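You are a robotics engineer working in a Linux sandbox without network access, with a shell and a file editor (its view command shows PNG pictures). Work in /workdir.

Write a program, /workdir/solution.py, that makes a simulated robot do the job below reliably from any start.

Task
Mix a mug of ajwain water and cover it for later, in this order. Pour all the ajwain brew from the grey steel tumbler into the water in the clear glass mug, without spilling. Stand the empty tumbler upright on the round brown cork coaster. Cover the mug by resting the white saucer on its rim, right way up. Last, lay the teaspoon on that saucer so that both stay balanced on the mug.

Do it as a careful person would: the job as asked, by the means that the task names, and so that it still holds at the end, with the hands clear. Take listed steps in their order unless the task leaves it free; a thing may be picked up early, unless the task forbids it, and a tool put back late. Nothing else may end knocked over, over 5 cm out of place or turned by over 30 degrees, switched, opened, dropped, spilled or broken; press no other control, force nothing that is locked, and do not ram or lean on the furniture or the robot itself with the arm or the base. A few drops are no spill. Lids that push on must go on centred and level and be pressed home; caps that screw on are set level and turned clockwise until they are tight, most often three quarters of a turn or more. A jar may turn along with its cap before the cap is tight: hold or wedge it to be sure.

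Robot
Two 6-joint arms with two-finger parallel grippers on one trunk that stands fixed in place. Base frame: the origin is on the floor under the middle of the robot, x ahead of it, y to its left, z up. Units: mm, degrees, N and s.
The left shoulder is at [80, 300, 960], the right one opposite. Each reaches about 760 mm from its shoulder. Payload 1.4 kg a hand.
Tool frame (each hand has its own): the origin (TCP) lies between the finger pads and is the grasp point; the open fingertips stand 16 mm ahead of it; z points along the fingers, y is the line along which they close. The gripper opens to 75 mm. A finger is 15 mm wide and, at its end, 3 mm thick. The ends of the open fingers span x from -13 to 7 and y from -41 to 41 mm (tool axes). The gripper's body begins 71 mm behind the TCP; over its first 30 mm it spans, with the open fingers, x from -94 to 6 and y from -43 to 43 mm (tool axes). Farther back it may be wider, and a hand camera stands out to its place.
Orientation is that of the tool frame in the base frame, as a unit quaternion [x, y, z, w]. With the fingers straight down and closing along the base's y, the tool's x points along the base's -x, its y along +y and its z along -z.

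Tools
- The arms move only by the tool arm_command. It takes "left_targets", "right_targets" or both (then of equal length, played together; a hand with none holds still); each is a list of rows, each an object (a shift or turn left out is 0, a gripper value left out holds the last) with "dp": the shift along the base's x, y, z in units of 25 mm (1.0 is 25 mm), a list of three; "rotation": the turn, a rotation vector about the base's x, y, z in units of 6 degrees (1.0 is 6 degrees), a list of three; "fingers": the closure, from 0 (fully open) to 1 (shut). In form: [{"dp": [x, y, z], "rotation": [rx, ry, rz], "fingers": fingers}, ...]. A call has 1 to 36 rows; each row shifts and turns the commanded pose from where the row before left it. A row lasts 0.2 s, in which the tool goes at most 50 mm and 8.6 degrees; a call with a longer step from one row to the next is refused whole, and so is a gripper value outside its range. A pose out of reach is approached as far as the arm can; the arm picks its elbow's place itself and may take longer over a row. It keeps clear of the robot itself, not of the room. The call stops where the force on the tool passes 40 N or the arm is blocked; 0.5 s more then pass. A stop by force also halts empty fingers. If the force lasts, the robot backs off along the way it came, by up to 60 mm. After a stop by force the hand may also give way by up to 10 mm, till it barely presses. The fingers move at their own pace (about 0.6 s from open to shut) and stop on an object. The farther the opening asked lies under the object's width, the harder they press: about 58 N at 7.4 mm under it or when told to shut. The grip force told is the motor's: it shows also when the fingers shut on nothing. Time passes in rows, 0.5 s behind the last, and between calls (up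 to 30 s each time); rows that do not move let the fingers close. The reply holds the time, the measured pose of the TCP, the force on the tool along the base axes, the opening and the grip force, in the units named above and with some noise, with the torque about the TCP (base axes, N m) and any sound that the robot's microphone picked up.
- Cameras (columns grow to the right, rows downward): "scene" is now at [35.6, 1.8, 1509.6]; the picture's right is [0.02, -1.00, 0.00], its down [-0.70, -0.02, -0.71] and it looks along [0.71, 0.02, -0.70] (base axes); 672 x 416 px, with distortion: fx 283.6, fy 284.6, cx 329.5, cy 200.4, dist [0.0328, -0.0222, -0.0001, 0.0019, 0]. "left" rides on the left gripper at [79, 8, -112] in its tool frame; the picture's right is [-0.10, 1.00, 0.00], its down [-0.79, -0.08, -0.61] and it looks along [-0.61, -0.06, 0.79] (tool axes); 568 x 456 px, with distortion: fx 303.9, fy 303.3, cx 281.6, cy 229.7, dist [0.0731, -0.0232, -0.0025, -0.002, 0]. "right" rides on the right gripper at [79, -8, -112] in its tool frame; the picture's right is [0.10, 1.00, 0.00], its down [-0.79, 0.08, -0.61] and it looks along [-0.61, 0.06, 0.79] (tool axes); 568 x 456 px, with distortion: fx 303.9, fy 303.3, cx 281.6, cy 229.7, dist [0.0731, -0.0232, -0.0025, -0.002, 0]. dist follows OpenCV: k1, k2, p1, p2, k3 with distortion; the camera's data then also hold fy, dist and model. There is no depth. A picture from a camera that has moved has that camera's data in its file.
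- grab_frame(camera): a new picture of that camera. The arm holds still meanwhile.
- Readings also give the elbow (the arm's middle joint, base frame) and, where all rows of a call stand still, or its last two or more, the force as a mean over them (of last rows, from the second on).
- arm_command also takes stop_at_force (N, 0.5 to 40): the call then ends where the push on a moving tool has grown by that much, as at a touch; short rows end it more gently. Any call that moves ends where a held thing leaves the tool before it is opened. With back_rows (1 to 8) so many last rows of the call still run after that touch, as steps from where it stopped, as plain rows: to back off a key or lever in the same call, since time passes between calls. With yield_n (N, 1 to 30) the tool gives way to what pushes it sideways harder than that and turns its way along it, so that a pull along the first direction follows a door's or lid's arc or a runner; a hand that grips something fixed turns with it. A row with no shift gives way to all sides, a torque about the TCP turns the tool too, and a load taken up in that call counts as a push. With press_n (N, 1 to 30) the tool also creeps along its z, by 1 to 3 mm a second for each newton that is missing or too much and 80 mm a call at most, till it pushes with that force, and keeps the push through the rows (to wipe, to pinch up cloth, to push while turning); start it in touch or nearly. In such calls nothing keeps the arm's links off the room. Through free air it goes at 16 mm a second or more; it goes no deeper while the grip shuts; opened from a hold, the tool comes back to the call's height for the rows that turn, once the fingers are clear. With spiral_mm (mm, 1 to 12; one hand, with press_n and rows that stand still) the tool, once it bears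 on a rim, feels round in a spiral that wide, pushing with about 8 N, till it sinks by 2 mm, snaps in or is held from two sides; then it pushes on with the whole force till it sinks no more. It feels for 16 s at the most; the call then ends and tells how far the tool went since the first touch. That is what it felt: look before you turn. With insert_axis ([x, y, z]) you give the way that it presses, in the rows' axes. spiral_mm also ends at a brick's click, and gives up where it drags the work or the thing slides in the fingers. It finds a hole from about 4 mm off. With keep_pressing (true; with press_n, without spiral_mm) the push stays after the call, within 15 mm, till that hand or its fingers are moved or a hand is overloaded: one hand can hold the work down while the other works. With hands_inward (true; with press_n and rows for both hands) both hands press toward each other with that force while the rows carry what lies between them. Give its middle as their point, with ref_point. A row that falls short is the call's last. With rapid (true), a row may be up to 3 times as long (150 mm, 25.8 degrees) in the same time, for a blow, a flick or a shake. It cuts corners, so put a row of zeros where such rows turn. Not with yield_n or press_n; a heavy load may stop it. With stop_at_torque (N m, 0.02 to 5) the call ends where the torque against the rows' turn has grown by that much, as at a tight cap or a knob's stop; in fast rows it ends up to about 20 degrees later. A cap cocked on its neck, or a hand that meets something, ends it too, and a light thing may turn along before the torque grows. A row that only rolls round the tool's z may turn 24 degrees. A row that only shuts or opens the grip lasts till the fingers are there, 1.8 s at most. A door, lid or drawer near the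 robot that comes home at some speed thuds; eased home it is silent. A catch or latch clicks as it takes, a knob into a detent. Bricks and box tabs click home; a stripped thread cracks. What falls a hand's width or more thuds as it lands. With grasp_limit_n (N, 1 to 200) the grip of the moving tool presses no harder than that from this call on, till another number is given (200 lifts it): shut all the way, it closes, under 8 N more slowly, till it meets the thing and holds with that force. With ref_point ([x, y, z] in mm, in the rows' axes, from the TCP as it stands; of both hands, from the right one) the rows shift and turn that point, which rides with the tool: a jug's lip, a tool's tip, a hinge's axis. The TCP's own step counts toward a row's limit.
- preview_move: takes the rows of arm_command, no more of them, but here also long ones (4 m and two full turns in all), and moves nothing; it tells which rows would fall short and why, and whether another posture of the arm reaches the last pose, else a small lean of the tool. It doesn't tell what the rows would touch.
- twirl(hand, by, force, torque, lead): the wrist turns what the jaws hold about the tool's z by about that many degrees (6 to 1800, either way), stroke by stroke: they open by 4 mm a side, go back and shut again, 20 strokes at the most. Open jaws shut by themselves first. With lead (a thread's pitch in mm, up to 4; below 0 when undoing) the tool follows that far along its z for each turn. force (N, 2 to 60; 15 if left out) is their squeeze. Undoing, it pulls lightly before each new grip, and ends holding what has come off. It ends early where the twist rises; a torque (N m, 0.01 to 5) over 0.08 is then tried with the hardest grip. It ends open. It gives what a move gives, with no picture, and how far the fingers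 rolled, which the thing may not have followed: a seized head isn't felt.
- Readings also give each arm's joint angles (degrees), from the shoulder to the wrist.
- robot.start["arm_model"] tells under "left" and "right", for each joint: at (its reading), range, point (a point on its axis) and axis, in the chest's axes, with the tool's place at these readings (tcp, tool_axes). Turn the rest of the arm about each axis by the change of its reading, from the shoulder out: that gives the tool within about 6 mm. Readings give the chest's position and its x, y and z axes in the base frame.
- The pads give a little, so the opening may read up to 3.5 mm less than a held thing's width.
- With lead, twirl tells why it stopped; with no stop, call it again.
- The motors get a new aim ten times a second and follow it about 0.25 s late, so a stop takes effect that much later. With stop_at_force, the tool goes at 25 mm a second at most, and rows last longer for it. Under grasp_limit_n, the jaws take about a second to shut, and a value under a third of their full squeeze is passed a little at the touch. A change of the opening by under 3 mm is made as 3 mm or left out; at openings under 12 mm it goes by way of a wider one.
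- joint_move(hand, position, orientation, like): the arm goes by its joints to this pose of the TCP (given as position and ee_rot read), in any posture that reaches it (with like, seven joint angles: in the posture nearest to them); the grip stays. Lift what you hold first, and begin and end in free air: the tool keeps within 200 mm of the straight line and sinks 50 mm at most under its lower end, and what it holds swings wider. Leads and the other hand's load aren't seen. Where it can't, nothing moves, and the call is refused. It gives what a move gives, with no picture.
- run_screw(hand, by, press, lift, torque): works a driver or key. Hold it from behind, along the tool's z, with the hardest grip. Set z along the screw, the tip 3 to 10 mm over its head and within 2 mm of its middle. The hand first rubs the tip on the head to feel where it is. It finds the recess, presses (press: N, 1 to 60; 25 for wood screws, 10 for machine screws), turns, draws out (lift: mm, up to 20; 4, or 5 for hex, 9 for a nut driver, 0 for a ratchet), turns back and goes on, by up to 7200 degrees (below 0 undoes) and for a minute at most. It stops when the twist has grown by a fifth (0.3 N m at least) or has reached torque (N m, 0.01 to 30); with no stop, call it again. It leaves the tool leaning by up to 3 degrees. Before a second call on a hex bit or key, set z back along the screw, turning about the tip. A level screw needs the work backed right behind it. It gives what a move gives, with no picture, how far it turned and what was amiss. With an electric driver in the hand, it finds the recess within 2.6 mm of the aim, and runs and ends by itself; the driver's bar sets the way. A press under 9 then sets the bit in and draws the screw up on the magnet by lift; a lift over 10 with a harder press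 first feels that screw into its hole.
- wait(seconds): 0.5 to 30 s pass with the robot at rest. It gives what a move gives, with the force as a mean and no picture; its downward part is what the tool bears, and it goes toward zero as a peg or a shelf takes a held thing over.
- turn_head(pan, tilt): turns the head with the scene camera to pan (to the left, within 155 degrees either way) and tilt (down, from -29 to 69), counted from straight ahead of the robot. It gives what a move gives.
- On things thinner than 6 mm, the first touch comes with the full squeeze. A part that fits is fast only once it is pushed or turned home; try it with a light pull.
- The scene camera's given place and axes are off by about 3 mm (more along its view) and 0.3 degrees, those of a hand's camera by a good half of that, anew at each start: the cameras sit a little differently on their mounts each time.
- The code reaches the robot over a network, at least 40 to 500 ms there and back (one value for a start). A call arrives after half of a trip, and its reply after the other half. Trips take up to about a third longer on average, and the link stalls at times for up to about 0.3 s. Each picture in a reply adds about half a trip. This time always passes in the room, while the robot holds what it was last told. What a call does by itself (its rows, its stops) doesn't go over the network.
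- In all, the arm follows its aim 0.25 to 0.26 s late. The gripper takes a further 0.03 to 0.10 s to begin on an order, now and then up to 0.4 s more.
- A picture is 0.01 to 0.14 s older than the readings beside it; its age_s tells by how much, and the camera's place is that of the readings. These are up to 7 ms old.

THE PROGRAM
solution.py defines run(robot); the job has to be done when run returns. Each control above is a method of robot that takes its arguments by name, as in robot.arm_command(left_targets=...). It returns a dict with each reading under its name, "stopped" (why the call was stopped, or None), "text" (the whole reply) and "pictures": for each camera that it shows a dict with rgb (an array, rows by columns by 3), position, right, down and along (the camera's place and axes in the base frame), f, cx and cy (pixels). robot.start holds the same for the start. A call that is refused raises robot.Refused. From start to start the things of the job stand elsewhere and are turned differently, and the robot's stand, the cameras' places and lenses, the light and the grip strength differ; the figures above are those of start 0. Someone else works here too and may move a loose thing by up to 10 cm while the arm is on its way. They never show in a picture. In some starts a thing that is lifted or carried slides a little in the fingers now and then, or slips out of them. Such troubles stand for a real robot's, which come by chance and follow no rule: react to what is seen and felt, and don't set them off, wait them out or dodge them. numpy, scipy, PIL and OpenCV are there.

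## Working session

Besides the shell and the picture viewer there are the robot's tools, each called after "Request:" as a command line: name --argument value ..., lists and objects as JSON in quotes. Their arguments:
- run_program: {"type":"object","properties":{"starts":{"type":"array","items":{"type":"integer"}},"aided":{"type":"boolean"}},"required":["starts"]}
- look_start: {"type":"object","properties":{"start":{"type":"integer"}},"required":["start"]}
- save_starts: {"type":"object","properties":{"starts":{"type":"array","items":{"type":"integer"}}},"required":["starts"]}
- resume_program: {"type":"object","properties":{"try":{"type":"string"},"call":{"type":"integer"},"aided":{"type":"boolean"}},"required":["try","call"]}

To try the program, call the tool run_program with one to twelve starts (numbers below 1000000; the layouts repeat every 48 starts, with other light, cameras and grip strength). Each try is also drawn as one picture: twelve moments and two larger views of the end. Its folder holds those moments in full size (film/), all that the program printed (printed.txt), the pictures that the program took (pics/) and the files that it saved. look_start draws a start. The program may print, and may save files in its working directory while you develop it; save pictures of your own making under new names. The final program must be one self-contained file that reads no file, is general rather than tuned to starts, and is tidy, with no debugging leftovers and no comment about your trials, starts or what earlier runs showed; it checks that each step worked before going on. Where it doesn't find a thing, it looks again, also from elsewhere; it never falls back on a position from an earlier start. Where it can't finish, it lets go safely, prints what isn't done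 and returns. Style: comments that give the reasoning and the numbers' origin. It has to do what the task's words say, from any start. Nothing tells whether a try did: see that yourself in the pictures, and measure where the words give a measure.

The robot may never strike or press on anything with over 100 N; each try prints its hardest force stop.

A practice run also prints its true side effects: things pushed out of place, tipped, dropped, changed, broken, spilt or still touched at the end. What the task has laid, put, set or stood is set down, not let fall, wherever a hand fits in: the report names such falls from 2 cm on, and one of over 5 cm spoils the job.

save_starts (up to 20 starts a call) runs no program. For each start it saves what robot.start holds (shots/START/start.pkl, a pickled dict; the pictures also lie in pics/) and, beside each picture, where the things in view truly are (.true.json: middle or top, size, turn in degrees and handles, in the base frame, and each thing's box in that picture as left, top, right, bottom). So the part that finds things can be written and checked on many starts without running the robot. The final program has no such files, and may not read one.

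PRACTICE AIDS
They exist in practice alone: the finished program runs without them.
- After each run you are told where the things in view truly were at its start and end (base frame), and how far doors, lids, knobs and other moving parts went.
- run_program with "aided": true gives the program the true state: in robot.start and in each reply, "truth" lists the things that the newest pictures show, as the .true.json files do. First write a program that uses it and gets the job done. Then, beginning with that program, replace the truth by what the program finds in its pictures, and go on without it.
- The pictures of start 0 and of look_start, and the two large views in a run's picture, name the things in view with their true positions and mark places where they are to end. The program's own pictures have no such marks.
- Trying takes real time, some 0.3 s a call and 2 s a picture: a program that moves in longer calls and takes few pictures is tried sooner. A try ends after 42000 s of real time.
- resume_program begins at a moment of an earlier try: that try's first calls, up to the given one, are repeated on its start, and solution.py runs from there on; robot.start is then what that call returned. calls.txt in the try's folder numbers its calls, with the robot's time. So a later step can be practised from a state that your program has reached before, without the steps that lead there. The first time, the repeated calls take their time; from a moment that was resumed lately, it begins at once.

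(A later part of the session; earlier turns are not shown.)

```bash
cd /workdir; ls; ls src dev | head -150; wc -l src/*.py; cat dev/mk.sh dev/final.sh
```

```text
dev
pics
runs
shots
solution.py
src
src_v1
src_v10
src_v11
src_v12
src_v13
src_v2
src_v3
src_v4
src_v5
src_v6
src_v7
src_v8
src_v9
start0
dev:
a2.py
a3.py
a4.py
a5.py
a6.py
a7.py
a8.py
all48.txt
b1.py
b2.py
b3.py
b4.py
b5.py
b6.py
b7.py
b8.py
base.py
c1.py
c10.py
c11.py
c12.py
c13.py
c14.py
c15.py
c16.py
c17.py
c18.py
c19.py
c2.py
c20.py
c21.py
c22.py
c23.py
c24.py
c25.py
c26.py
c27.py
c28.py
c29.py
c3.py
c30.py
c31.py
c32.py
c33.py
c34.py
c35.py
c36.py
c37.py
c38.py
c39.py
c4.py
c40.py
c41.py
c42.py
c43.py
c44.py
c45.py
c46.py
c47.py
c48.py
c49.py
c5.py
c50.py
c51.py
c52.py
c53.py
c54.py
c55.py
c56.py
c57.py
c58.py
c59.py
c6.py
c60.py
c61.py
c62.py
c63.py
c64.py
c65.py
c66.py
c67.py
c68.py
c69.py
c7.py
c8.py
c9.py
cam.py
clean_v9.py
crops.py
crops2.py
d1.py
d10.py
d11.py
d2.py
d3.py
d4.py
d5.py
d6.py
d7.py
d8.py
d9.py
det.py
e1.py
e2.py
e3.py
e4.py
e5.py
e6.py
ed.py
ends.py
exp.py
exp_grip.py
final.sh
leads.npy
lib.py
m1.png
mk.sh
mont.py
obs.pkl
pic.py
plot.py
replay.py
sim.py
sim2.py
sim3.py
simall.sh
t.png
t1.png
t1.py
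t2.png
tile.py
wrap.py
wrap2.py
x1.py
z.png

src:
p1.py
p2.py
p3.py
p4.py
  252 src/p1.py
  486 src/p2.py
  258 src/p3.py
  709 src/p4.py
 1705 total
cd /workdir; cat src/p1.py src/p2.py src/p3.py src/p4.py dev/wrap.py dev/wrap2.py > solution.py; python -c "import ast;ast.parse(open('solution.py').read())"
cd /workdir; cat src/p1.py src/p2.py src/p3.py src/p4.py | grep -v '# DEV$' > solution.py; python -c "import ast;ast.parse(open('solution.py').read())"; awk 'length>120{print FILENAME": "FNR": "length}' solution.py; python -m pyflakes solution.py 2>/dev/null; wc -l solution.py
```

```bash
cd /workdir; cat src/p1.py
```

```text
"""Pours the brew into the mug, stands the tumbler on the coaster, covers the mug and lays the teaspoon on top.

The arms' readings are off by millimetres and degrees, and the cameras give no depth. So one filter (World)
fits the things' known outlines in every picture, and estimates from that both where the things are and how
the arms truly stand. Arm moves a hand to true poses, clear of everything. Job weighs every hand and grip
against the arms' reach, and looks before and after each move that matters.

The gripper's sizes, the limits of a row and the cameras' errors are those of the robot's description. The
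things' sizes and looks, the worktop's height and the hand's outline are measured in calibrated pictures, and
the joints' friction and softness on the arm. Costs only rank choices: 1 is about a millimetre off the ideal.
"""
import collections
import contextlib
import copy
import itertools

import cv2
import numpy as np
from scipy.spatial import KDTree
from scipy.spatial.transform import Rotation

# Units: mm, degrees, N. Poses are 4x4 matrices; most helpers take whole stacks of them.
COUNTER = 910.0                        # height of the worktop
SIDES = {"left": 1, "right": -1}       # sign of each shoulder's y
OPEN = 75.0                            # the gripper's full opening


class Trouble(Exception):
    """A step cannot be carried out, or did not work."""


# ---------------------------------------------------------------- geometry

def shift(x=0.0, y=0.0, z=0.0):
    x, y, z = np.broadcast_arrays(x, y, z)
    pose = np.broadcast_to(np.eye(4), x.shape + (4, 4)).copy()
    pose[..., :3, 3] = np.stack([x, y, z], -1)
    return pose


def turn(axis, degrees):
    i, j = {"x": (1, 2), "y": (2, 0), "z": (0, 1)}[axis]
    angle = np.radians(degrees)
    pose = shift(0 * angle)
    pose[..., i, i] = pose[..., j, j] = np.cos(angle)
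    pose[..., j, i], pose[..., i, j] = np.sin(angle), -np.sin(angle)
    return pose


def nudge(step):
    """The pose that is a shift (first three numbers) and a rotation vector (last three)."""
    step = np.asarray(step, float)
    pose = shift(step[..., 0], step[..., 1], step[..., 2])
    pose[..., :3, :3] = Rotation.from_rotvec(step[..., 3:6], degrees=True).as_matrix()
    return pose


def step_of(pose):
    """The inverse of nudge."""
    return np.concatenate([place(pose), Rotation.from_matrix(pose[..., :3, :3]).as_rotvec(degrees=True)], -1)


def inverse(pose):
    return np.linalg.inv(pose)


def carry(pose, points):
    return np.asarray(points, float) @ np.swapaxes(pose[..., :3, :3], -1, -2) + pose[..., None, :3, 3]


def place(pose):
    return pose[..., :3, 3]


def at(pose):
    """The upright pose at the same place."""
    return shift(*place(pose))


def lean(pose):
    """Angle of the pose's z axis from the vertical."""
    return np.degrees(np.arccos(np.clip(pose[..., 2, 2], -1, 1)))


def bearing(vector):
    return np.degrees(np.arctan2(vector[..., 1], vector[..., 0]))


def wrap(degrees):
    return (degrees + 180) % 360 - 180


def length(vector):
    return np.linalg.norm(vector, axis=-1)


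def grid(*axes):
    """Every combination of the given values, as one flat array for each axis."""
    return [a.ravel().astype(float) for a in np.meshgrid(*axes, indexing="ij")]


def arc(radius, height, start=-180, end=180, count=48):
    angle = np.radians(start + (end - start) * (np.arange(count) + 0.5) / count)
    return np.column_stack([radius * np.cos(angle), radius * np.sin(angle), np.full(count, float(height))])


def aim(heading, pitch, roll=0.0):
    """Tool orientation: fingers along the heading, pitched below the horizontal. At roll 0 they
    close sideways and the hand camera hangs underneath."""
    return turn("z", heading) @ turn("y", pitch) @ turn("x", roll) @ turn("y", 90.0)


def read_pose(reply, hand):
    pose = shift(*reply[hand + "_position"])
    pose[:3, :3] = Rotation.from_quat(reply[hand + "_ee_rot"]).as_matrix()
    return pose


class Picture:
    """One frame with its lens. The pose is the one given with it, errors included."""

    def __init__(self, camera, data):
        self.camera = camera
        self.rgb = cv2.GaussianBlur(np.asarray(data["rgb"], np.float32), (0, 0), 0.7)
        self.pose = shift(*data["position"])
        axes = np.column_stack([data["right"], data["down"], data["along"]])
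        self.pose[:3, :3] = Rotation.from_matrix(axes).as_matrix()
        self.focal = np.array([data["f"], data["fy"]], float)
        self.centre = np.array([data["cx"], data["cy"]], float)
        self.dist = np.array(data["dist"], float)
        self.size = np.array(self.rgb.shape[1::-1])
        self.log = log = np.log(self.rgb + 10)       # logarithms: the same contrast in any light
        edginess = cv2.GaussianBlur(np.hypot(*np.gradient(log, axis=(0, 1))).max(2), (0, 0), 0.8)
        self.channels = np.dstack([log.mean(2), log[..., 0] - log[..., 2], edginess])

    def contrast(self, kind, inner, outer):
        """The step across a thing's edge between pairs of pixels; a clear one is about 1 or more."""
        if kind.endswith("side"):                    # may be lighter or darker than what is behind it
            return 1.5 * length(sample(self.log, inner) - sample(self.log, outer))
        if kind in ("saucer", "coaster"):            # white, and orange
            return (sample(self.rgb, inner) - sample(self.rgb, outer)) @ (
                [0.0033] * 3 if kind == "saucer" else [0.02, 0, -0.02])
        return (sample(self.log, inner) - sample(self.log, outer)).mean(-1) * (2 if kind == "tumbler" else 3)

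    def pixels(self, points):
        """Where points, given in the camera's own frame, show. Those behind it land far outside."""
        depth = np.maximum(points[..., 2], 1.0)
        x, y = points[..., 0] / depth, points[..., 1] / depth
        k1, k2, p1, p2, k3 = self.dist
        r2 = np.minimum(x * x + y * y, 2.5)          # the lens polynomial only holds in the picture
        gain = 1 + r2 * (k1 + r2 * (k2 + r2 * k3))
        bent = [x * gain + 2 * p1 * x * y + p2 * (r2 + 2 * x * x), y * gain + 2 * p2 * x * y + p1 * (r2 + 2 * y * y)]
        return np.stack(bent, -1) * self.focal + self.centre

    def inside(self, pixels, border=3):
        return ((pixels > border) & (pixels < self.size - 1 - border)).all(-1)


def sample(image, pixels):
    """The image's values at any array of pixel places, interpolated."""
    flat = pixels.reshape(-1, 2).astype(np.float32)
    rows = np.pad(flat, ((0, 1024 - len(flat) % 1024), (0, 0))).reshape(-1, 1024, 2)   # remap wants a 2-D map
    values = cv2.remap(image, rows, None, cv2.INTER_LINEAR, borderMode=cv2.BORDER_REPLICATE)
    return values.reshape((-1,) + image.shape[2:])[:len(flat)].reshape(pixels.shape[:-1] + image.shape[2:])


# ---------------------------------------------------------------- kinematics

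class Chain:
    """One arm in closed form. A posture is six angles: the heading of the arm's plane, the pitch of
    the upper arm, the bends of the elbow and of the wrist in that plane, the wrist's yaw and roll."""

    def __init__(self, model, chest):
        real = [0, 1, 3, 4, 5, 6]                    # the list of seven holds one dummy joint
        points = np.array(model["point"])[real] + chest
        axes = np.array(model["axis"])[real]
        tool = shift(*(np.array(model["tcp"]) + chest))
        tool[:3, :3] = Rotation.from_matrix(np.array(model["tool_axes"]).T).as_matrix()
        wrist = points[5] + axes[5] * ((points[4] - points[5]) @ axes[5])    # where the last two axes cross
        self.base = np.r_[points[0, :2], points[1, 2]]
        self.links = [length(a - b) for a, b in itertools.pairwise([self.base, *points[1:4], wrist])]
        self.flange = shift(*-carry(inverse(tool), [wrist])[0])
        posture = self.solve(tool)[0]
        frames = self.frames(posture)
        sense = np.sign([axis @ frame[:3, k] for axis, frame, k in zip(axes, frames, (2, 1, 1, 1, 2, 0))])
        ends = posture[:, None] + sense[:, None] * (np.array(model["range"])[real] - np.array(model["at"])[real, None])
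        self.low, self.high = ends.min(1), ends.max(1)
        self.low[2] = 16.0     # a straighter elbow is all but singular, and would add only 5 mm of reach

    def frames(self, posture):
        """The frames after each of the six joints, and the tool's."""
        angle = np.moveaxis(posture, -1, 0)
        frames = [shift(*self.base) @ turn("z", angle[0])]
        for link, axis, value in zip(self.links + [0.0], "yyyzx", angle[1:]):
            frames.append(frames[-1] @ shift(link) @ turn(axis, value))
        return frames + [frames[-1] @ turn("y", 90.0) @ self.flange]

    def solve(self, tool, least_bend=0.0):
        """The elbow-up posture nearest to a tool pose, and how far the arm is too short for it."""
        wrist = tool @ inverse(self.flange)
        offset = place(wrist) - self.base
        heading = bearing(offset)
        m = turn("z", -heading) @ wrist @ turn("y", -90.0)
        pitch = np.arctan2(-m[..., 2, 0], m[..., 0, 0])
        yaw = np.arcsin(np.clip(m[..., 1, 0], -1, 1))
        roll = np.arctan2(-m[..., 1, 2], m[..., 1, 1])
        shoulder, upper, fore, last = self.links
        out = length(offset[..., :2]) - shoulder - last * np.cos(pitch)
        up = offset[..., 2] + last * np.sin(pitch)
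        span = np.hypot(out, up)
        straightest = np.cos(np.radians(least_bend))
        elbow = np.arccos(np.clip((span ** 2 - upper ** 2 - fore ** 2) / (2 * upper * fore), -1, straightest))
        short = np.maximum(span - np.sqrt(upper ** 2 + fore ** 2 + 2 * upper * fore * straightest), 0)
        lift = -np.arctan2(up, out) - np.arctan2(fore * np.sin(elbow), upper + fore * np.cos(elbow))
        angles = np.degrees(np.stack([lift, elbow, pitch - lift - elbow, yaw, roll], -1))
        return np.concatenate([heading[..., None], wrap(angles)], -1), short

    def slack(self, posture):
        """Degrees left to the nearest joint limit."""
        return np.minimum(posture - self.low, self.high - posture).min(-1)

    def bend(self, posture, error, load):
        """What the joints truly stand beyond their readings: a zero error each (error[:6]), and sag
        under the weight's torque (error[6:10], degrees per N m, for the joints that carry it)."""
        frames = self.frames(posture)
        joints = [place(f) for f in frames]
        hand = place(frames[6] @ shift(-44, 0, -100))
        # Rough weights of upper arm, forearm, wrist and hand; the sag rates take up their errors.
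        weights = [((joints[1] + joints[2]) / 2, 14), ((joints[2] + joints[3]) / 2, 10), (joints[4], 8),
                   (hand, 7), (joints[6], load)]
        bend = error[..., :6] + 0 * posture
        for joint, axis in ((1, 1), (2, 1), (3, 1), (4, 2)):
            lever = sum(newtons * (point - joints[joint]) for point, newtons in weights[joint - 1:]) / 1000
            about = frames[joint][..., :3, axis]
            torque = lever[..., 0] * about[..., 1] - lever[..., 1] * about[..., 0]
            bend[..., joint] += error[..., 5 + joint] * torque
        return bend

    def footing(self, error):
        """How the arm's mount is shifted (error[10:13]) and tipped (error[13:15])."""
        return shift(*self.base) @ nudge(error[..., 10:16] * [1, 1, 1, 1, 1, 0]) @ shift(*-self.base)

    def true_pose(self, posture, error, load):
        return self.footing(error) @ self.frames(posture + self.bend(posture, error, load))[-1]

    def true_posture(self, tool, error, load):
        """The readings at which the tool truly has this pose, and their slack (below 0: no such)."""
        posture, short = self.solve(inverse(self.footing(error)) @ tool, self.low[2])
        posture = posture - self.bend(posture, error, load)
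        slack = np.where(short > 0, -short, self.slack(posture))
        # Where the elbow is at its limit, shoulder and wrist make up for it: the tool stays short, but on its line.
        return posture + np.maximum(self.low[2] - posture[..., 2:3], 0) * [0, -0.5, 1, -0.5, 0, 0], slack
```

```bash
cd /workdir; cat src/p2.py
```

```text
# ---------------------------------------------------------------- what things look like

# Each thing's frame stands on its foot; the teaspoon's x runs from handle to bowl. For keeping clear
# and for what hides what, a thing is a few upright drums: (place along x, radius, bottom, top).
DRUMS = {
    "saucer": [(0, 75, 13, 20), (0, 50, 0, 13)],
    "coaster": [(0, 50, 0, 6)],
    "tumbler": [(0, 38, 40, 93), (0, 30, 0, 40)],
    "mug": [(0, 39, 0, 90)],
    "teaspoon": [(x, 12, 0, 14) for x in range(-66, 20, 17)] + [(42, 17, 0, 15), (58, 17, 0, 15)],
}
HEIGHT = {name: drums[0][3] for name, drums in DRUMS.items()}
DISH = [30, 75, 76], [5, 19, -50]                     # radii and heights of the saucer's upper side
SEATS = {"coaster": (45, 6), "mug": (35, 89), "saucer": (75, 10)}     # radius and level of what each can bear
GREY, WARMTH, EDGINESS = range(3)                     # the channels of a Picture


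def hull(name):
    """Points that enclose a thing."""
    return np.vstack([arc(radius, z, count=16) + [x, 0, 0] for x, radius, bottom, top in DRUMS[name]
                      for z in np.linspace(bottom, top, 2 + top // 40)])


def walls(radius, low, high, count, x=0.0):
    return np.array([[x, side * radius, z] for side in (1, -1) for z in np.linspace(low, high, count)])


def spoon_bowl(half_length, half_width):
    return arc(1, 8, count=12) * [half_length, half_width, 1] + [50, 0, 0]


def spoon_handle(beside):
    """Both edges of the handle, which narrows and arches up toward the bowl, or lines beside them."""
    x = np.linspace(-68, 18, 12)
    y, z = np.interp(x, [-68, 5], [4.4, 2]) + beside, np.interp(x, [-68, -45, 5], [3, 5, 13])
    return np.vstack([np.column_stack([x, side * y, z]) for side in (1, -1)])


# What tells each thing from the dark worktop: (weight, channel, full contrast, points, points, ...).
# The first points must outshine the others, one by one. For round things x points away from the eye.
PROBES = {
    "saucer": [(0.6, GREY, 1.0, arc(69, 18, count=20), arc(82, 19, count=20)),
               (0.4, GREY, 1.0, arc(30, 6, count=10), arc(88, 19, count=10))],
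    "coaster": [(0.5, WARMTH, 0.35, arc(44, 6, count=20), arc(57, 4, count=20)),
                (0.3, GREY, 0.8, arc(44, 6, count=20), arc(57, 4, count=20)),
                (0.2, WARMTH, 0.35, arc(20, 6, count=8), arc(62, 4, count=8))],
    # The steel wall mirrors the worktop, but the flared lip shines: broad beyond, as a thin line in front.
    "tumbler": [(0.3, GREY, 0.7, arc(35.5, 91, -90, 90, 12), arc(25, 91, -90, 90, 12)),
                (0.2, GREY, 0.5, arc(35.5, 91, -90, 90, 12), arc(46, 91, -90, 90, 12)),
                (0.5, GREY, 0.5, *[arc(radius, 93, 90, 270, 12) for radius in (36, 27, 45)])],
    # Glass and water are a shade lighter than the worktop, most of all at the thick foot.
    "mug": [(0.4, GREY, 0.5, arc(34, 4, 100, 260, 12), arc(45, 0, 100, 260, 12)),
            (0.3, GREY, 0.4, walls(35, 12, 75, 5), walls(45, 12, 75, 5)),
            (0.2, GREY, 0.4, arc(18, 25, count=10), arc(70, 25, count=10)),
            (0.1, GREY, 0.15, arc(37, 90, -80, 80, 10), arc(47, 90, -80, 80, 10))],
    # The bowl always mirrors something bright; the handle may be light or dark, but has edges.
    "teaspoon": [(0.4, GREY, 0.7, spoon_bowl(11, 7), spoon_bowl(34, 24), spoon_bowl(-34, -24)),
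                 (0.15, EDGINESS, 0.08, spoon_bowl(20, 13), spoon_bowl(36, 28), spoon_bowl(-36, -28)),
                 (0.45, EDGINESS, 0.05, spoon_handle(0), spoon_handle(11), spoon_handle(11) * [1, -1, 1])],
    "handle": [(1.0, EDGINESS, 0.05, spoon_handle(0), spoon_handle(11), spoon_handle(11) * [1, -1, 1])],
    "bright spot": [(1.0, GREY, 0.8, arc(7, 8, count=12), arc(30, 5, count=12), arc(-30, 5, count=12))],
}
# The least score of a thing in plain view. Other things in a kitchen stay below it or fail the outline.
LEAST_SCORE = {"saucer": 0.7, "coaster": 0.5, "tumbler": 0.45, "mug": 0.62, "teaspoon": 0.62}


def looks(name, eye):
    """How a thing's edges show from a place in its frame: from low down, they do not stand against the worktop."""
    low = name != "saucer" and eye[2] - HEIGHT[name] < 0.25 * length(eye[:2])
    return name + " side" * int(low)


def outline(kind, eye):
    """The edges of a round thing that show from a place in its frame: points, outward, along."""
    def ring(radius, height, start=-180, end=180, count=72):
        return (arc(radius, height, start, end, count), arc(1, 0, start, end, count),
                arc(1, 0, start + 90, end + 90, count))

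    def sides(low_radius, high_radius):
        """Where the sight lines graze the wall."""
        radius = np.tile(np.linspace(low_radius, high_radius, 16), 2)
        grazed = np.arcsin(radius / max(length(eye[:2]), 45))
        points = walls(1, 6, 82, 16)
        points[:, 0], points[:, 1] = -radius * np.sin(grazed), points[:, 1] * radius * np.cos(grazed)
        return points, walls(1, 0, 0, 16), walls(0, 1, 1, 16)

    def rim(radius, height, near):
        """The near or the far part of a ring."""
        return ring(radius, height, 100, 260, 20) if near else ring(radius, height, -80, 80, 20)

    if kind == "saucer":
        edges = [ring(74.9, 18.8)]
    elif kind == "coaster":
        edges = [ring(49.7, 5.7, -90, 90, 36), ring(49.7, 1.0, 90, 270, 36)]
    elif kind == "coaster side":
        edges = [ring(49.7, 5.7)]
    elif kind == "tumbler":
        edges = [ring(38.0, 93.0)]
    elif kind == "tumbler side":
        edges = [rim(26.5, 0.2, eye[2] > 0), rim(37.5, 93.3, eye[2] < 93), sides(28.2, 33.1)]
    else:
        edges = [ring(38.0, 1.5, 105, 255, 30), rim(38.8, 89.5, eye[2] < 90), sides(38.5, 38.5)]
    return [carry(turn("z", bearing(-eye)), np.vstack(part)) for part in zip(*edges)]


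def blocks(opening, side):
    """The hand as six-sided blocks in the tool frame, each given by its corners."""
    def block(*faces):
        return [[x, y, z] for xs, ys, z in faces for x in xs for y in ys]

    parts = [block(((-94, 6), (-50, 50), -62), ((-94, 6), (-50, 50), -101)),                     # body
             block(((-80, -8), (-36, 36), -101), ((-80, -8), (-36, 36), -200)),                  # wrist
             block(*[((0, x), (8 * side - 13, 8 * side + 13), z) for x, z in ((92, -106), (108, -134))])]   # camera
    for sign in (1, -1):                             # a finger is a wedge that flares at its root
        tip, waist, root = [((x, 7), sign * (opening / 2 + np.array([0, thick])), z)
                            for x, thick, z in ((-6, 3, 16), (-50, 19, -48), (-94, 25, -70))]
        parts += [block(tip, waist), block(waist, root)]
    return np.array(parts, float)


# ---------------------------------------------------------------- where everything is

class World:
    """One Kalman filter over all that is unknown: the errors of both arms and of the scene camera,
    and the pose of each thing. Every picture refines them together, by the outlines that it shows."""

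    ARM_MEAN = [0] * 6 + [0.04, 0.15, 0.15, 0.8] + [0, 0, 0, 0, -0.5] + [0] * 6
    # Joint zeros, sag rates, mount shift and tilt (see Chain), then the hand camera's seat.
    ARM_SPREAD = [1, 1.2, 1.8, 3, 2, 3, 0.02, 0.07, 0.15, 0.25, 14, 7, 7, 0.6, 0.6] + [1.7] * 3 + [0.18] * 3
    SCENE_SPREAD = [3, 3, 5, 0.3, 0.3, 0.3]
    PLAY = [0.5] * 3 + [0.12] * 3                    # what the arm model leaves unexplained in one picture

    def __init__(self, start):
        names = ["scene", "play", *DRUMS]
        self.slots = {"left": np.arange(21), "right": np.arange(21, 42), "blur": np.array([42])}
        self.slots.update({name: 43 + 6 * k + np.arange(6) for k, name in enumerate(names)})
        size = 43 + 6 * len(names)
        self.state, self.cov = np.zeros(size), np.zeros((size, size))
        self.reset("scene", self.SCENE_SPREAD)
        self.chain, self.posture, self.joints, self.opening, self.load, self.seat = {}, {}, {}, {}, {}, {}
        for hand in SIDES:
            self.reset(hand, self.ARM_SPREAD, self.ARM_MEAN)
            self.chain[hand] = Chain(start["arm_model"][hand], np.array(start["chest position"]))
            self.seat[hand] = inverse(read_pose(start, hand)) @ Picture(hand, start["pictures"][hand]).pose
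            self.load[hand] = 0.0
        self.last_opening = OPEN                     # when a held thing was last looked at
        self.edge = 300.0                            # the x at which the worktop begins; at first the least
        self.anchor, self.holder = {}, {}            # a known thing's pose, in the room or in its holder
        self.read(start)

    def read(self, reply):
        for hand in SIDES:
            if hand + "_position" in reply:
                self.posture[hand] = self.chain[hand].solve(read_pose(reply, hand))[0]
                self.joints[hand], self.opening[hand] = reply[hand + "_joint angles"], reply[hand + "_grip_width"]

    def reset(self, key, spread, mean=0.0):
        slots = self.slots[key]
        self.state[slots] = mean
        self.cov[slots] = self.cov[:, slots] = 0
        self.cov[slots, slots] = np.square(spread)

    def put(self, name, pose, spread, holder=None):
        """Takes a thing to be at this pose in the room; from now on it rides with its holder. The
        spread is along and about the holder's axes, or else its own."""
        self.anchor[name] = inverse(self.tool(holder)) @ pose if holder else pose
        self.holder[name] = holder
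        if holder:
            self.last_opening = self.opening[holder]
        self.reset(name, spread)

    def part(self, key, state=None):
        return (self.state if state is None else state)[..., self.slots[key]]

    def tool(self, hand, state=None):
        return self.chain[hand].true_pose(self.posture[hand], self.part(hand, state), self.load[hand])

    def grip(self, name, state=None):
        """A held thing's pose in the tool frame."""
        return nudge(self.part(name, state)) @ self.anchor[name]

    def pose(self, name, state=None):
        if self.holder[name]:
            return self.tool(self.holder[name], state) @ self.grip(name, state)
        return self.anchor[name] @ nudge(self.part(name, state))

    def offset(self, name, base):
        """How far one thing stands beside another, along x and y."""
        return (place(self.pose(name)) - place(self.pose(base)))[:2]

    def release(self, name):
        """Takes a thing that has left the hand to rest on whatever is right under it."""
        pose = self.pose(name)
        levels = [place(self.pose(base))[2] + height for base, (radius, height) in SEATS.items()
                  if base != name and length(self.offset(name, base)) < radius]
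        self.load[self.holder[name]] = 0.0
        self.stand(name, shift(*place(pose)[:2], max([COUNTER, *levels])) @ turn("z", bearing(pose[:3, 0])))

    def stand(self, name, pose):
        """Takes a thing to rest at about this pose. Unless it leans or is up on the mug, it is quite level."""
        if name != "teaspoon":                       # a round thing always counts as facing ahead
            pose = pose @ turn("z", -bearing(pose[:3, 0]))
        level = place(pose)[2] < COUNTER + 20 and lean(pose) < 5
        self.put(name, pose, [5, 5, 0.3, 0.1, 0.1, 0] if level else [5, 5, 1, 3, 3, 0])

    def eye(self, picture, state=None):
        if picture.camera == "scene":
            return picture.pose @ nudge(self.part("scene", state))
        seat = self.seat[picture.camera] @ nudge(self.part(picture.camera, state)[..., 15:])
        return self.tool(picture.camera, state) @ seat @ nudge(self.part("play", state))

    def body(self, hand, posture, opening):
        """Corners of the blocks of a hand and its arm, for one posture or a stack of them."""
        chain, error = self.chain[hand], self.part(hand)
        frames = chain.frames(posture + chain.bend(posture, error, self.load[hand]))
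        links = [[[x, y, z] for x in (0, span) for y in (-33, 33) for z in (-33, 33)] for span in chain.links[1:]]
        parts = [(frames[6], block) for block in blocks(opening, SIDES[hand])] + list(zip(frames[1:4], links))
        return np.stack([carry(chain.footing(error) @ frame, block) for frame, block in parts], -3)

    def gap(self, name, points, drums=None):
        """How far points are from a thing."""
        local = carry(inverse(self.pose(name)), points)
        gaps = []
        for x, radius, bottom, top in drums or DRUMS[name]:
            out = np.hypot(local[..., 0] - x, local[..., 1]) - radius
            up = np.maximum(local[..., 2] - top, bottom - local[..., 2])
            gaps.append(np.hypot(np.maximum(out, 0), np.maximum(up, 0)) + np.minimum(np.maximum(out, up), 0))
        return np.min(gaps, 0)

    # ------------------------------------------------------------ pictures

    def develop(self, camera, data):
        """A picture, with the part of it marked that the arms leave free."""
        picture = Picture(camera, data)
        self.reset("play", self.PLAY)
        picture.free = np.ones(picture.rgb.shape[:2], np.uint8)
        to_camera = inverse(self.eye(picture))
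        for hand in SIDES:
            for corners in carry(to_camera, self.body(hand, self.posture[hand], self.opening[hand])):
                if corners[:, 2].min() > 5:
                    cv2.fillConvexPoly(picture.free, cv2.convexHull(picture.pixels(corners).astype(np.int32)), 0)
        doubt = 13 if camera == "scene" else 3       # a hand's own fingers show just where they are expected
        picture.free = cv2.erode(picture.free, np.ones((doubt, doubt))).astype(np.float32)
        return picture

    def visible(self, picture, name, points):
        """Which points in the room show in the picture, unhidden by arms and other things."""
        eye = self.eye(picture)
        pixels = picture.pixels(carry(inverse(eye), points))
        shows = picture.inside(pixels, 6) & (sample(picture.free, pixels) > 0.5)
        sight = place(eye) - points
        reach = np.minimum(np.arange(8, 300, 8)[:, None], length(sight)) / length(sight)
        for other in self.anchor:
            if other not in (name, "teaspoon"):      # that is too thin to hide anything
                shows &= self.gap(other, points + reach[..., None] * sight).min(0) > 0
        return shows

    def project(self, picture, name, kind, state):
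        """A thing's outline in the picture: pixels, outward normals, and how the pixels move with the state."""
        states = state + 0.01 * np.vstack([np.zeros(len(state)), np.eye(len(state))])
        seen = inverse(self.eye(picture, states)) @ self.pose(name, states)
        points, outward, along = outline(kind, place(inverse(seen[0])))
        pixels = picture.pixels(carry(seen, points))
        out, tangent = (picture.pixels(carry(seen[0], points + 0.1 * way)) - pixels[0] for way in (outward, along))
        normals = tangent[:, ::-1] * [1, -1] / (length(tangent)[:, None] + 1e-9)
        normals *= np.sign((normals * out).sum(1))[:, None]
        pixels += self.part("blur", states)[..., None] * normals
        return points, pixels[0], normals, (pixels[1:] - pixels[0]) / 0.01

    def fit(self, picture, name):
        """Fits a thing's outline to the picture, and keeps what that tells if it fits well. Gives the share
        of the outline that fits; 0 if the thing is not where it should be, None if too little of it shows."""
        least = 0.3 if self.holder[name] else 0.4
        self.reset("blur", 0.35)                     # glare widens a bright thing by a part of a pixel
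        kind = looks(name, place(inverse(self.pose(name)) @ self.eye(picture)))
        points, pixels, normals, slopes = self.project(picture, name, kind, self.state)
        shows = self.visible(picture, name, carry(self.pose(name), points))
        if shows.mean() < least:
            return None

        # First the outline is tried all over the three ways in which it is most in doubt.
        rows = (slopes * normals).sum(-1).T[shows]
        variances, modes = (part[..., -3:] for part in np.linalg.eigh(rows @ self.cov @ rows.T))
        ways = (self.cov @ rows.T @ modes / np.sqrt(variances)).T
        swings = np.sqrt(2 * variances / len(rows))  # pixels that the outline moves for one spread
        width = np.clip(0.3 * length(swings), 1.5, 5)
        counts = np.minimum(np.round(4.5 * swings / width), 14)
        trials = np.column_stack(grid(*[np.arange(-count, count + 1) * 3.5 / (count + 0.3) for count in counts]))
        spots = pixels[shows] + np.tensordot(trials @ ways, slopes[:, shows], 1)
        steps = picture.contrast(kind, spots - width * normals[shows], spots + width * normals[shows])
        state = self.state + trials[np.argmax(np.clip(steps, -0.3, 1).mean(1) - 0.004 * length(trials) ** 2)] @ ways

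        # Then each point is drawn to the strongest edge across it, within a shrinking range.
        for reach in np.maximum(2.5 * width * 0.65 ** np.arange(6), 2.0):
            points, pixels, normals, slopes = self.project(picture, name, kind, state)
            shows = self.visible(picture, name, carry(self.eye(picture) @ inverse(self.eye(picture, state))
                                                      @ self.pose(name, state), points))
            offsets = np.arange(-reach, reach + 0.1, 0.25)
            spots = pixels[:, None] + normals[:, None] * offsets[:, None]
            steps = picture.contrast(kind, spots - normals[:, None], spots + normals[:, None])
            steps *= sample(picture.free, spots)     # the edge of a finger is not the thing's
            best = steps.argmax(1)
            miss = offsets[best]
            found = shows & (steps.max(1) > 0.2) & (best > 0) & (best < len(offsets) - 1)
            weights = found / (1 + (2 * miss / reach) ** 4)
            rows = (slopes * normals).sum(-1).T
            pull = self.cov @ rows.T * weights
            damping = np.eye(len(state)) + pull @ rows
            miss_before = miss + rows @ (state - self.state)
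            state = self.state + np.linalg.solve(damping, pull @ miss_before)
        if shows.mean() < least:
            return None
        moved = rows @ (state - self.state)
        surprise = (weights * moved) @ (miss_before - moved)     # the correction in spreads, squared
        share = (found & (np.abs(miss) < 1.3)).sum() / shows.sum()
        if share < 0.65 or surprise > 40:
            return 0
        self.state, self.cov = state, np.linalg.solve(damping, self.cov)
        return share

    def fit_in_hand(self, picture, name, spread):
        """Follows a held thing. If its outline fits poorly where it was, tries the ways in which it may
        have slid and swivelled between the pads. Tells what check does."""
        hand, last, slots = self.holder[name], self.grip(name), self.slots[name]
        # The tumbler tapers, so it cannot move much while the opening stays the same.
        steady = name == "tumbler" and abs(self.opening[hand] - self.last_opening) < 0.3
        self.last_opening = self.opening[hand]
        self.cov[slots, slots] += np.square(spread) * (0.03 if steady else 1)
        if name == "tumbler" and not steady:         # the fingers' edges squeeze its lip forward
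            self.state[slots[4]] += 4
        before = copy.deepcopy(self)
        share = self.check(picture, name)
        if share is None or share > (0 if steady else 0.75):
            return share
        to_beat = 0.85 if steady else share + 0.1
        x, z, swivel = grid([0, 10, -10, 20], [0, 10, -10], [0, 12, -12, 24, 36])
        for seat in shift(x, 0, z + 12) @ turn("y", swivel) @ shift(0, 0, -12) @ last:     # about the fingertips
            trial = copy.deepcopy(before)
            trial.put(name, self.tool(hand) @ seat, spread, hand)
            if (fits := trial.fit(picture, name) or 0) > to_beat:
                self.state, self.cov, self.anchor = trial.state, trial.cov, trial.anchor
                share, to_beat = fits, fits + 0.02
        return share

    def match(self, picture, name, poses, probes, enough=1.0):
        """How well a thing would explain the picture at each of many poses, from -1 to 1. A full score
        needs this share of the probes to be in view."""
        seen = (inverse(self.eye(picture)) @ poses).astype(np.float32)
        usable = picture.free.copy()
        for other in set(self.anchor) - {name, "teaspoon"}:      # what shows another thing says nothing of this
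            under = place(self.pose(other))[2] + HEIGHT[other] < place(poses)[0, 2] + 10
            if not under or name == "tumbler":       # unless this lies on it; the tumbler's lip is high above
                corners = carry(inverse(self.eye(picture)) @ self.pose(other), hull(other))
                if corners[:, 2].min() > 5:
                    cv2.fillConvexPoly(usable, cv2.convexHull(picture.pixels(corners).astype(np.int32)), 0)
        image = np.dstack([picture.channels, usable])
        score = share = 0
        for weight, channel, full, inner, *outers in probes:
            pixels = picture.pixels(np.stack([carry(seen, points) for points in (inner, *outers)]))
            values = sample(image, pixels)
            usable = (values[..., 3] * picture.inside(pixels)).min(0)
            contrast = (values[0, ..., channel] - values[1:, ..., channel]) / full
            score += weight * (np.clip(contrast.min(0), -1, 1) * usable).mean(-1)
            share += weight * usable.mean(-1)
        return score / np.maximum(share, enough)

    def spoon_near(self, picture, pose):
        """The best pose of the teaspoon near a given one, and its score."""
        for size in (1.0, 0.3):
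            x, y, yaw = grid(*[np.linspace(-10, 10, 9) * size] * 3)
            poses = pose @ shift(x, y) @ turn("z", yaw)
            scores = self.match(picture, "teaspoon", poses, PROBES["teaspoon"], enough=0.65)
            good = np.maximum(scores - scores.max() + 0.04, 0)       # the peak is flat: take its middle
            pose = pose @ shift(*np.average([x, y], 1, good)) @ turn("z", np.average(yaw, 0, good))
        return pose, scores.max()

    def check(self, picture, name):
        """Like fit, for any thing."""
        if name != "teaspoon":
            return self.fit(picture, name)
        points = carry(self.pose(name), np.vstack([spoon_handle(4), spoon_bowl(28, 20)]))
        sight = place(self.eye(picture)) - place(self.pose(name))
        if (points[:, 2].mean() > COUNTER + 20 or self.holder[name] or sight[2] < 0.42 * length(sight)
                or self.visible(picture, name, points).mean() < 0.8):
            return None                              # it only stands out on the worktop, and seen from above
        # The bowl alone scores well, so the handle has to prove itself against every other way round it.
        x, y, yaw = grid([0, -4, 4], [0, -4, 4], np.arange(0, 360, 3))
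        poses = self.spoon_near(picture, self.pose(name))[0] @ shift(50 + x, y) @ turn("z", yaw) @ shift(-50)
        handles = self.match(picture, name, poses, PROBES["handle"], enough=0.6)
        # From afar the handle's end glints like a bowl, so the whole is also tried end for end.
        pose, score = max((self.spoon_near(picture, poses[handles.argmax()] @ turn("z", way)) for way in (0, 180)),
                          key=lambda trial: trial[1])
        if min(score, handles.max()) < 0.58:
            return 0
        self.stand(name, pose)
        return score

    def find(self, picture, name, anywhere=False):
        """Searches for a thing about where it last was, or on all the worktop within reach."""
        x, y = grid(np.arange(328, 900, 4), np.arange(-600, 600, 4))     # from the worktop's front edge on
        near = np.hypot(x - 60, np.abs(y) - 300) < (680 if name == "teaspoon" else 830)
        if name in self.anchor:                      # others move it by 10 cm; the teaspoon's bowl is 5 cm off
            last = place(self.pose(name))
            about = length(np.column_stack([x, y]) - last[:2]) < 170
            if (name != "teaspoon" and last[2] > COUNTER + 3
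                    and self.find_among(picture, name, shift(x[about], y[about], last[2]))):
                return True
            if name == "tumbler" and "coaster" in self.anchor and length(self.offset(name, "coaster")) < 76:
                if self.find_on_cork(picture):
                    return True
                out, around = grid(np.arange(48, 76, 4), np.arange(0.0, 360, 4))     # half on it, it leans out
                ring = turn("z", around) @ shift(out, 0, 4) @ turn("y", 9.0) @ turn("z", -around)
                if self.find_among(picture, name, shift(*place(self.pose("coaster"))) @ ring):
                    return True
            near = near if anywhere else about
        return self.find_among(picture, name, shift(x[near], y[near], COUNTER))

    def find_among(self, picture, name, spots):
        """Scores a thing at these places, and takes the best one at which its outline fits as well."""
        poses = spots @ turn("z", bearing(place(spots) - place(self.eye(picture))))
        if name == "teaspoon":                       # try it every way round about the likeliest bowls
            bowls = np.argsort(-self.match(picture, name, poses, PROBES["bright spot"]))[:300]
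            poses = (poses[bowls, None] @ turn("z", np.arange(0.0, 360, 4)) @ shift(-50)).reshape(-1, 4, 4)
        scores = self.match(picture, name, poses, PROBES[name])
        before = copy.deepcopy((self.state, self.cov, self.anchor, self.holder))
        while scores.max() > LEAST_SCORE[name]:
            best = poses[scores.argmax()]
            self.stand(name, best)
            if self.check(picture, name):
                return True
            scores[length(place(poses) - place(best)) < 40] = 0
        self.state, self.cov, self.anchor, self.holder = before
        return False

    def find_on_cork(self, picture):
        """The tumbler's lip does not always stand out. Well on the coaster, it is also told by the cork it hides."""
        coaster, eye = at(self.pose("coaster")), self.eye(picture)
        cork = carry(coaster, np.vstack([arc(radius, 7, count=radius) for radius in range(4, 48, 4)]))
        shows = self.visible(picture, "tumbler", cork)
        if shows.mean() < 0.6:
            return False
        cork, sight = cork[shows], place(eye) - cork[shows]
        red = sample(picture.rgb, picture.pixels(carry(inverse(eye), cork)))[:, 0]
        x, y = grid(*[np.arange(-40, 41, 2)] * 2)
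        spots, up = coaster @ shift(x, y, 6), np.arange(0, 90, 6)[:, None]
        rays = cork + up[..., None] * sight / sight[:, 2:]
        crossed = length(rays[..., :2] - place(spots)[:, None, None, :2]) < 27.5 + 0.07 * up      # its tapered wall
        shade = (crossed * np.interp(up, [0, 30], [0.65, 1])).max(1)     # low down, the wall mirrors the cork
        shade, dark = shade - shade.mean(1, keepdims=True), red.mean() - red
        scores = shade @ dark / (length(shade) * length(dark) + 1e-6)
        best = scores.argmax()
        print("cork", scores[best].round(2), x[best], y[best])  # DEV
        # A bare coaster scores 0.6 at most. Farther out the foot may overhang, and the cork cannot tell how far.
        found = scores[best] > 0.8 and np.hypot(x, y)[best] < 32
        if found:
            self.stand("tumbler", spots[best])
        return found

    def colours(self, picture, name, points):
        """The logarithms of red, green and blue at those points of a thing that are in view."""
        points = carry(self.pose(name), points)
        pixels = picture.pixels(carry(inverse(self.eye(picture)), points))
        return sample(picture.log, pixels)[self.visible(picture, name, points)]

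    def water_colour(self, picture):
        """The hue of the water in the mug, as two colour differences; not numbers if it is hidden."""
        colours = self.colours(picture, "mug", np.vstack([arc(22, z, count=12) for z in (25, 35, 45)]))
        return np.median(np.diff(colours), 0) if len(colours) > 8 else np.full(2, np.nan)

    def find_edge(self, picture):
        """Finds where the worktop begins. From the nearest thing toward the robot, its grey gives way to the
        hue of the cupboards. Its front face, 30 mm high, looks like 25 mm more of it."""
        nearest = min(place(self.pose(name))[0] for name in DRUMS)
        out = np.arange(nearest + 60, 200, -4)
        rows = place(shift(out[:, None], np.arange(-200, 201, 20), COUNTER))
        pixels = picture.pixels(carry(inverse(self.eye(picture)), rows.reshape(-1, 3))).reshape(len(out), -1, 2)
        hues = np.median(np.diff(sample(picture.log, pixels)), 1)
        self.edge = min(out[np.argmax(length(hues - hues[0]) > 0.15)] + 25, nearest - 20)

    def dark_share(self, picture):
        """The share of the saucer's dish that something darker than its white covers."""
        dish = np.vstack([arc(radius, np.interp(radius, *DISH), count=2 * radius) for radius in range(3, 64, 3)])
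        grey = self.colours(picture, "saucer", dish).mean(1)
        return (grey < np.median(grey) - 0.12).sum() / len(dish) if len(grey) else 0.0
```

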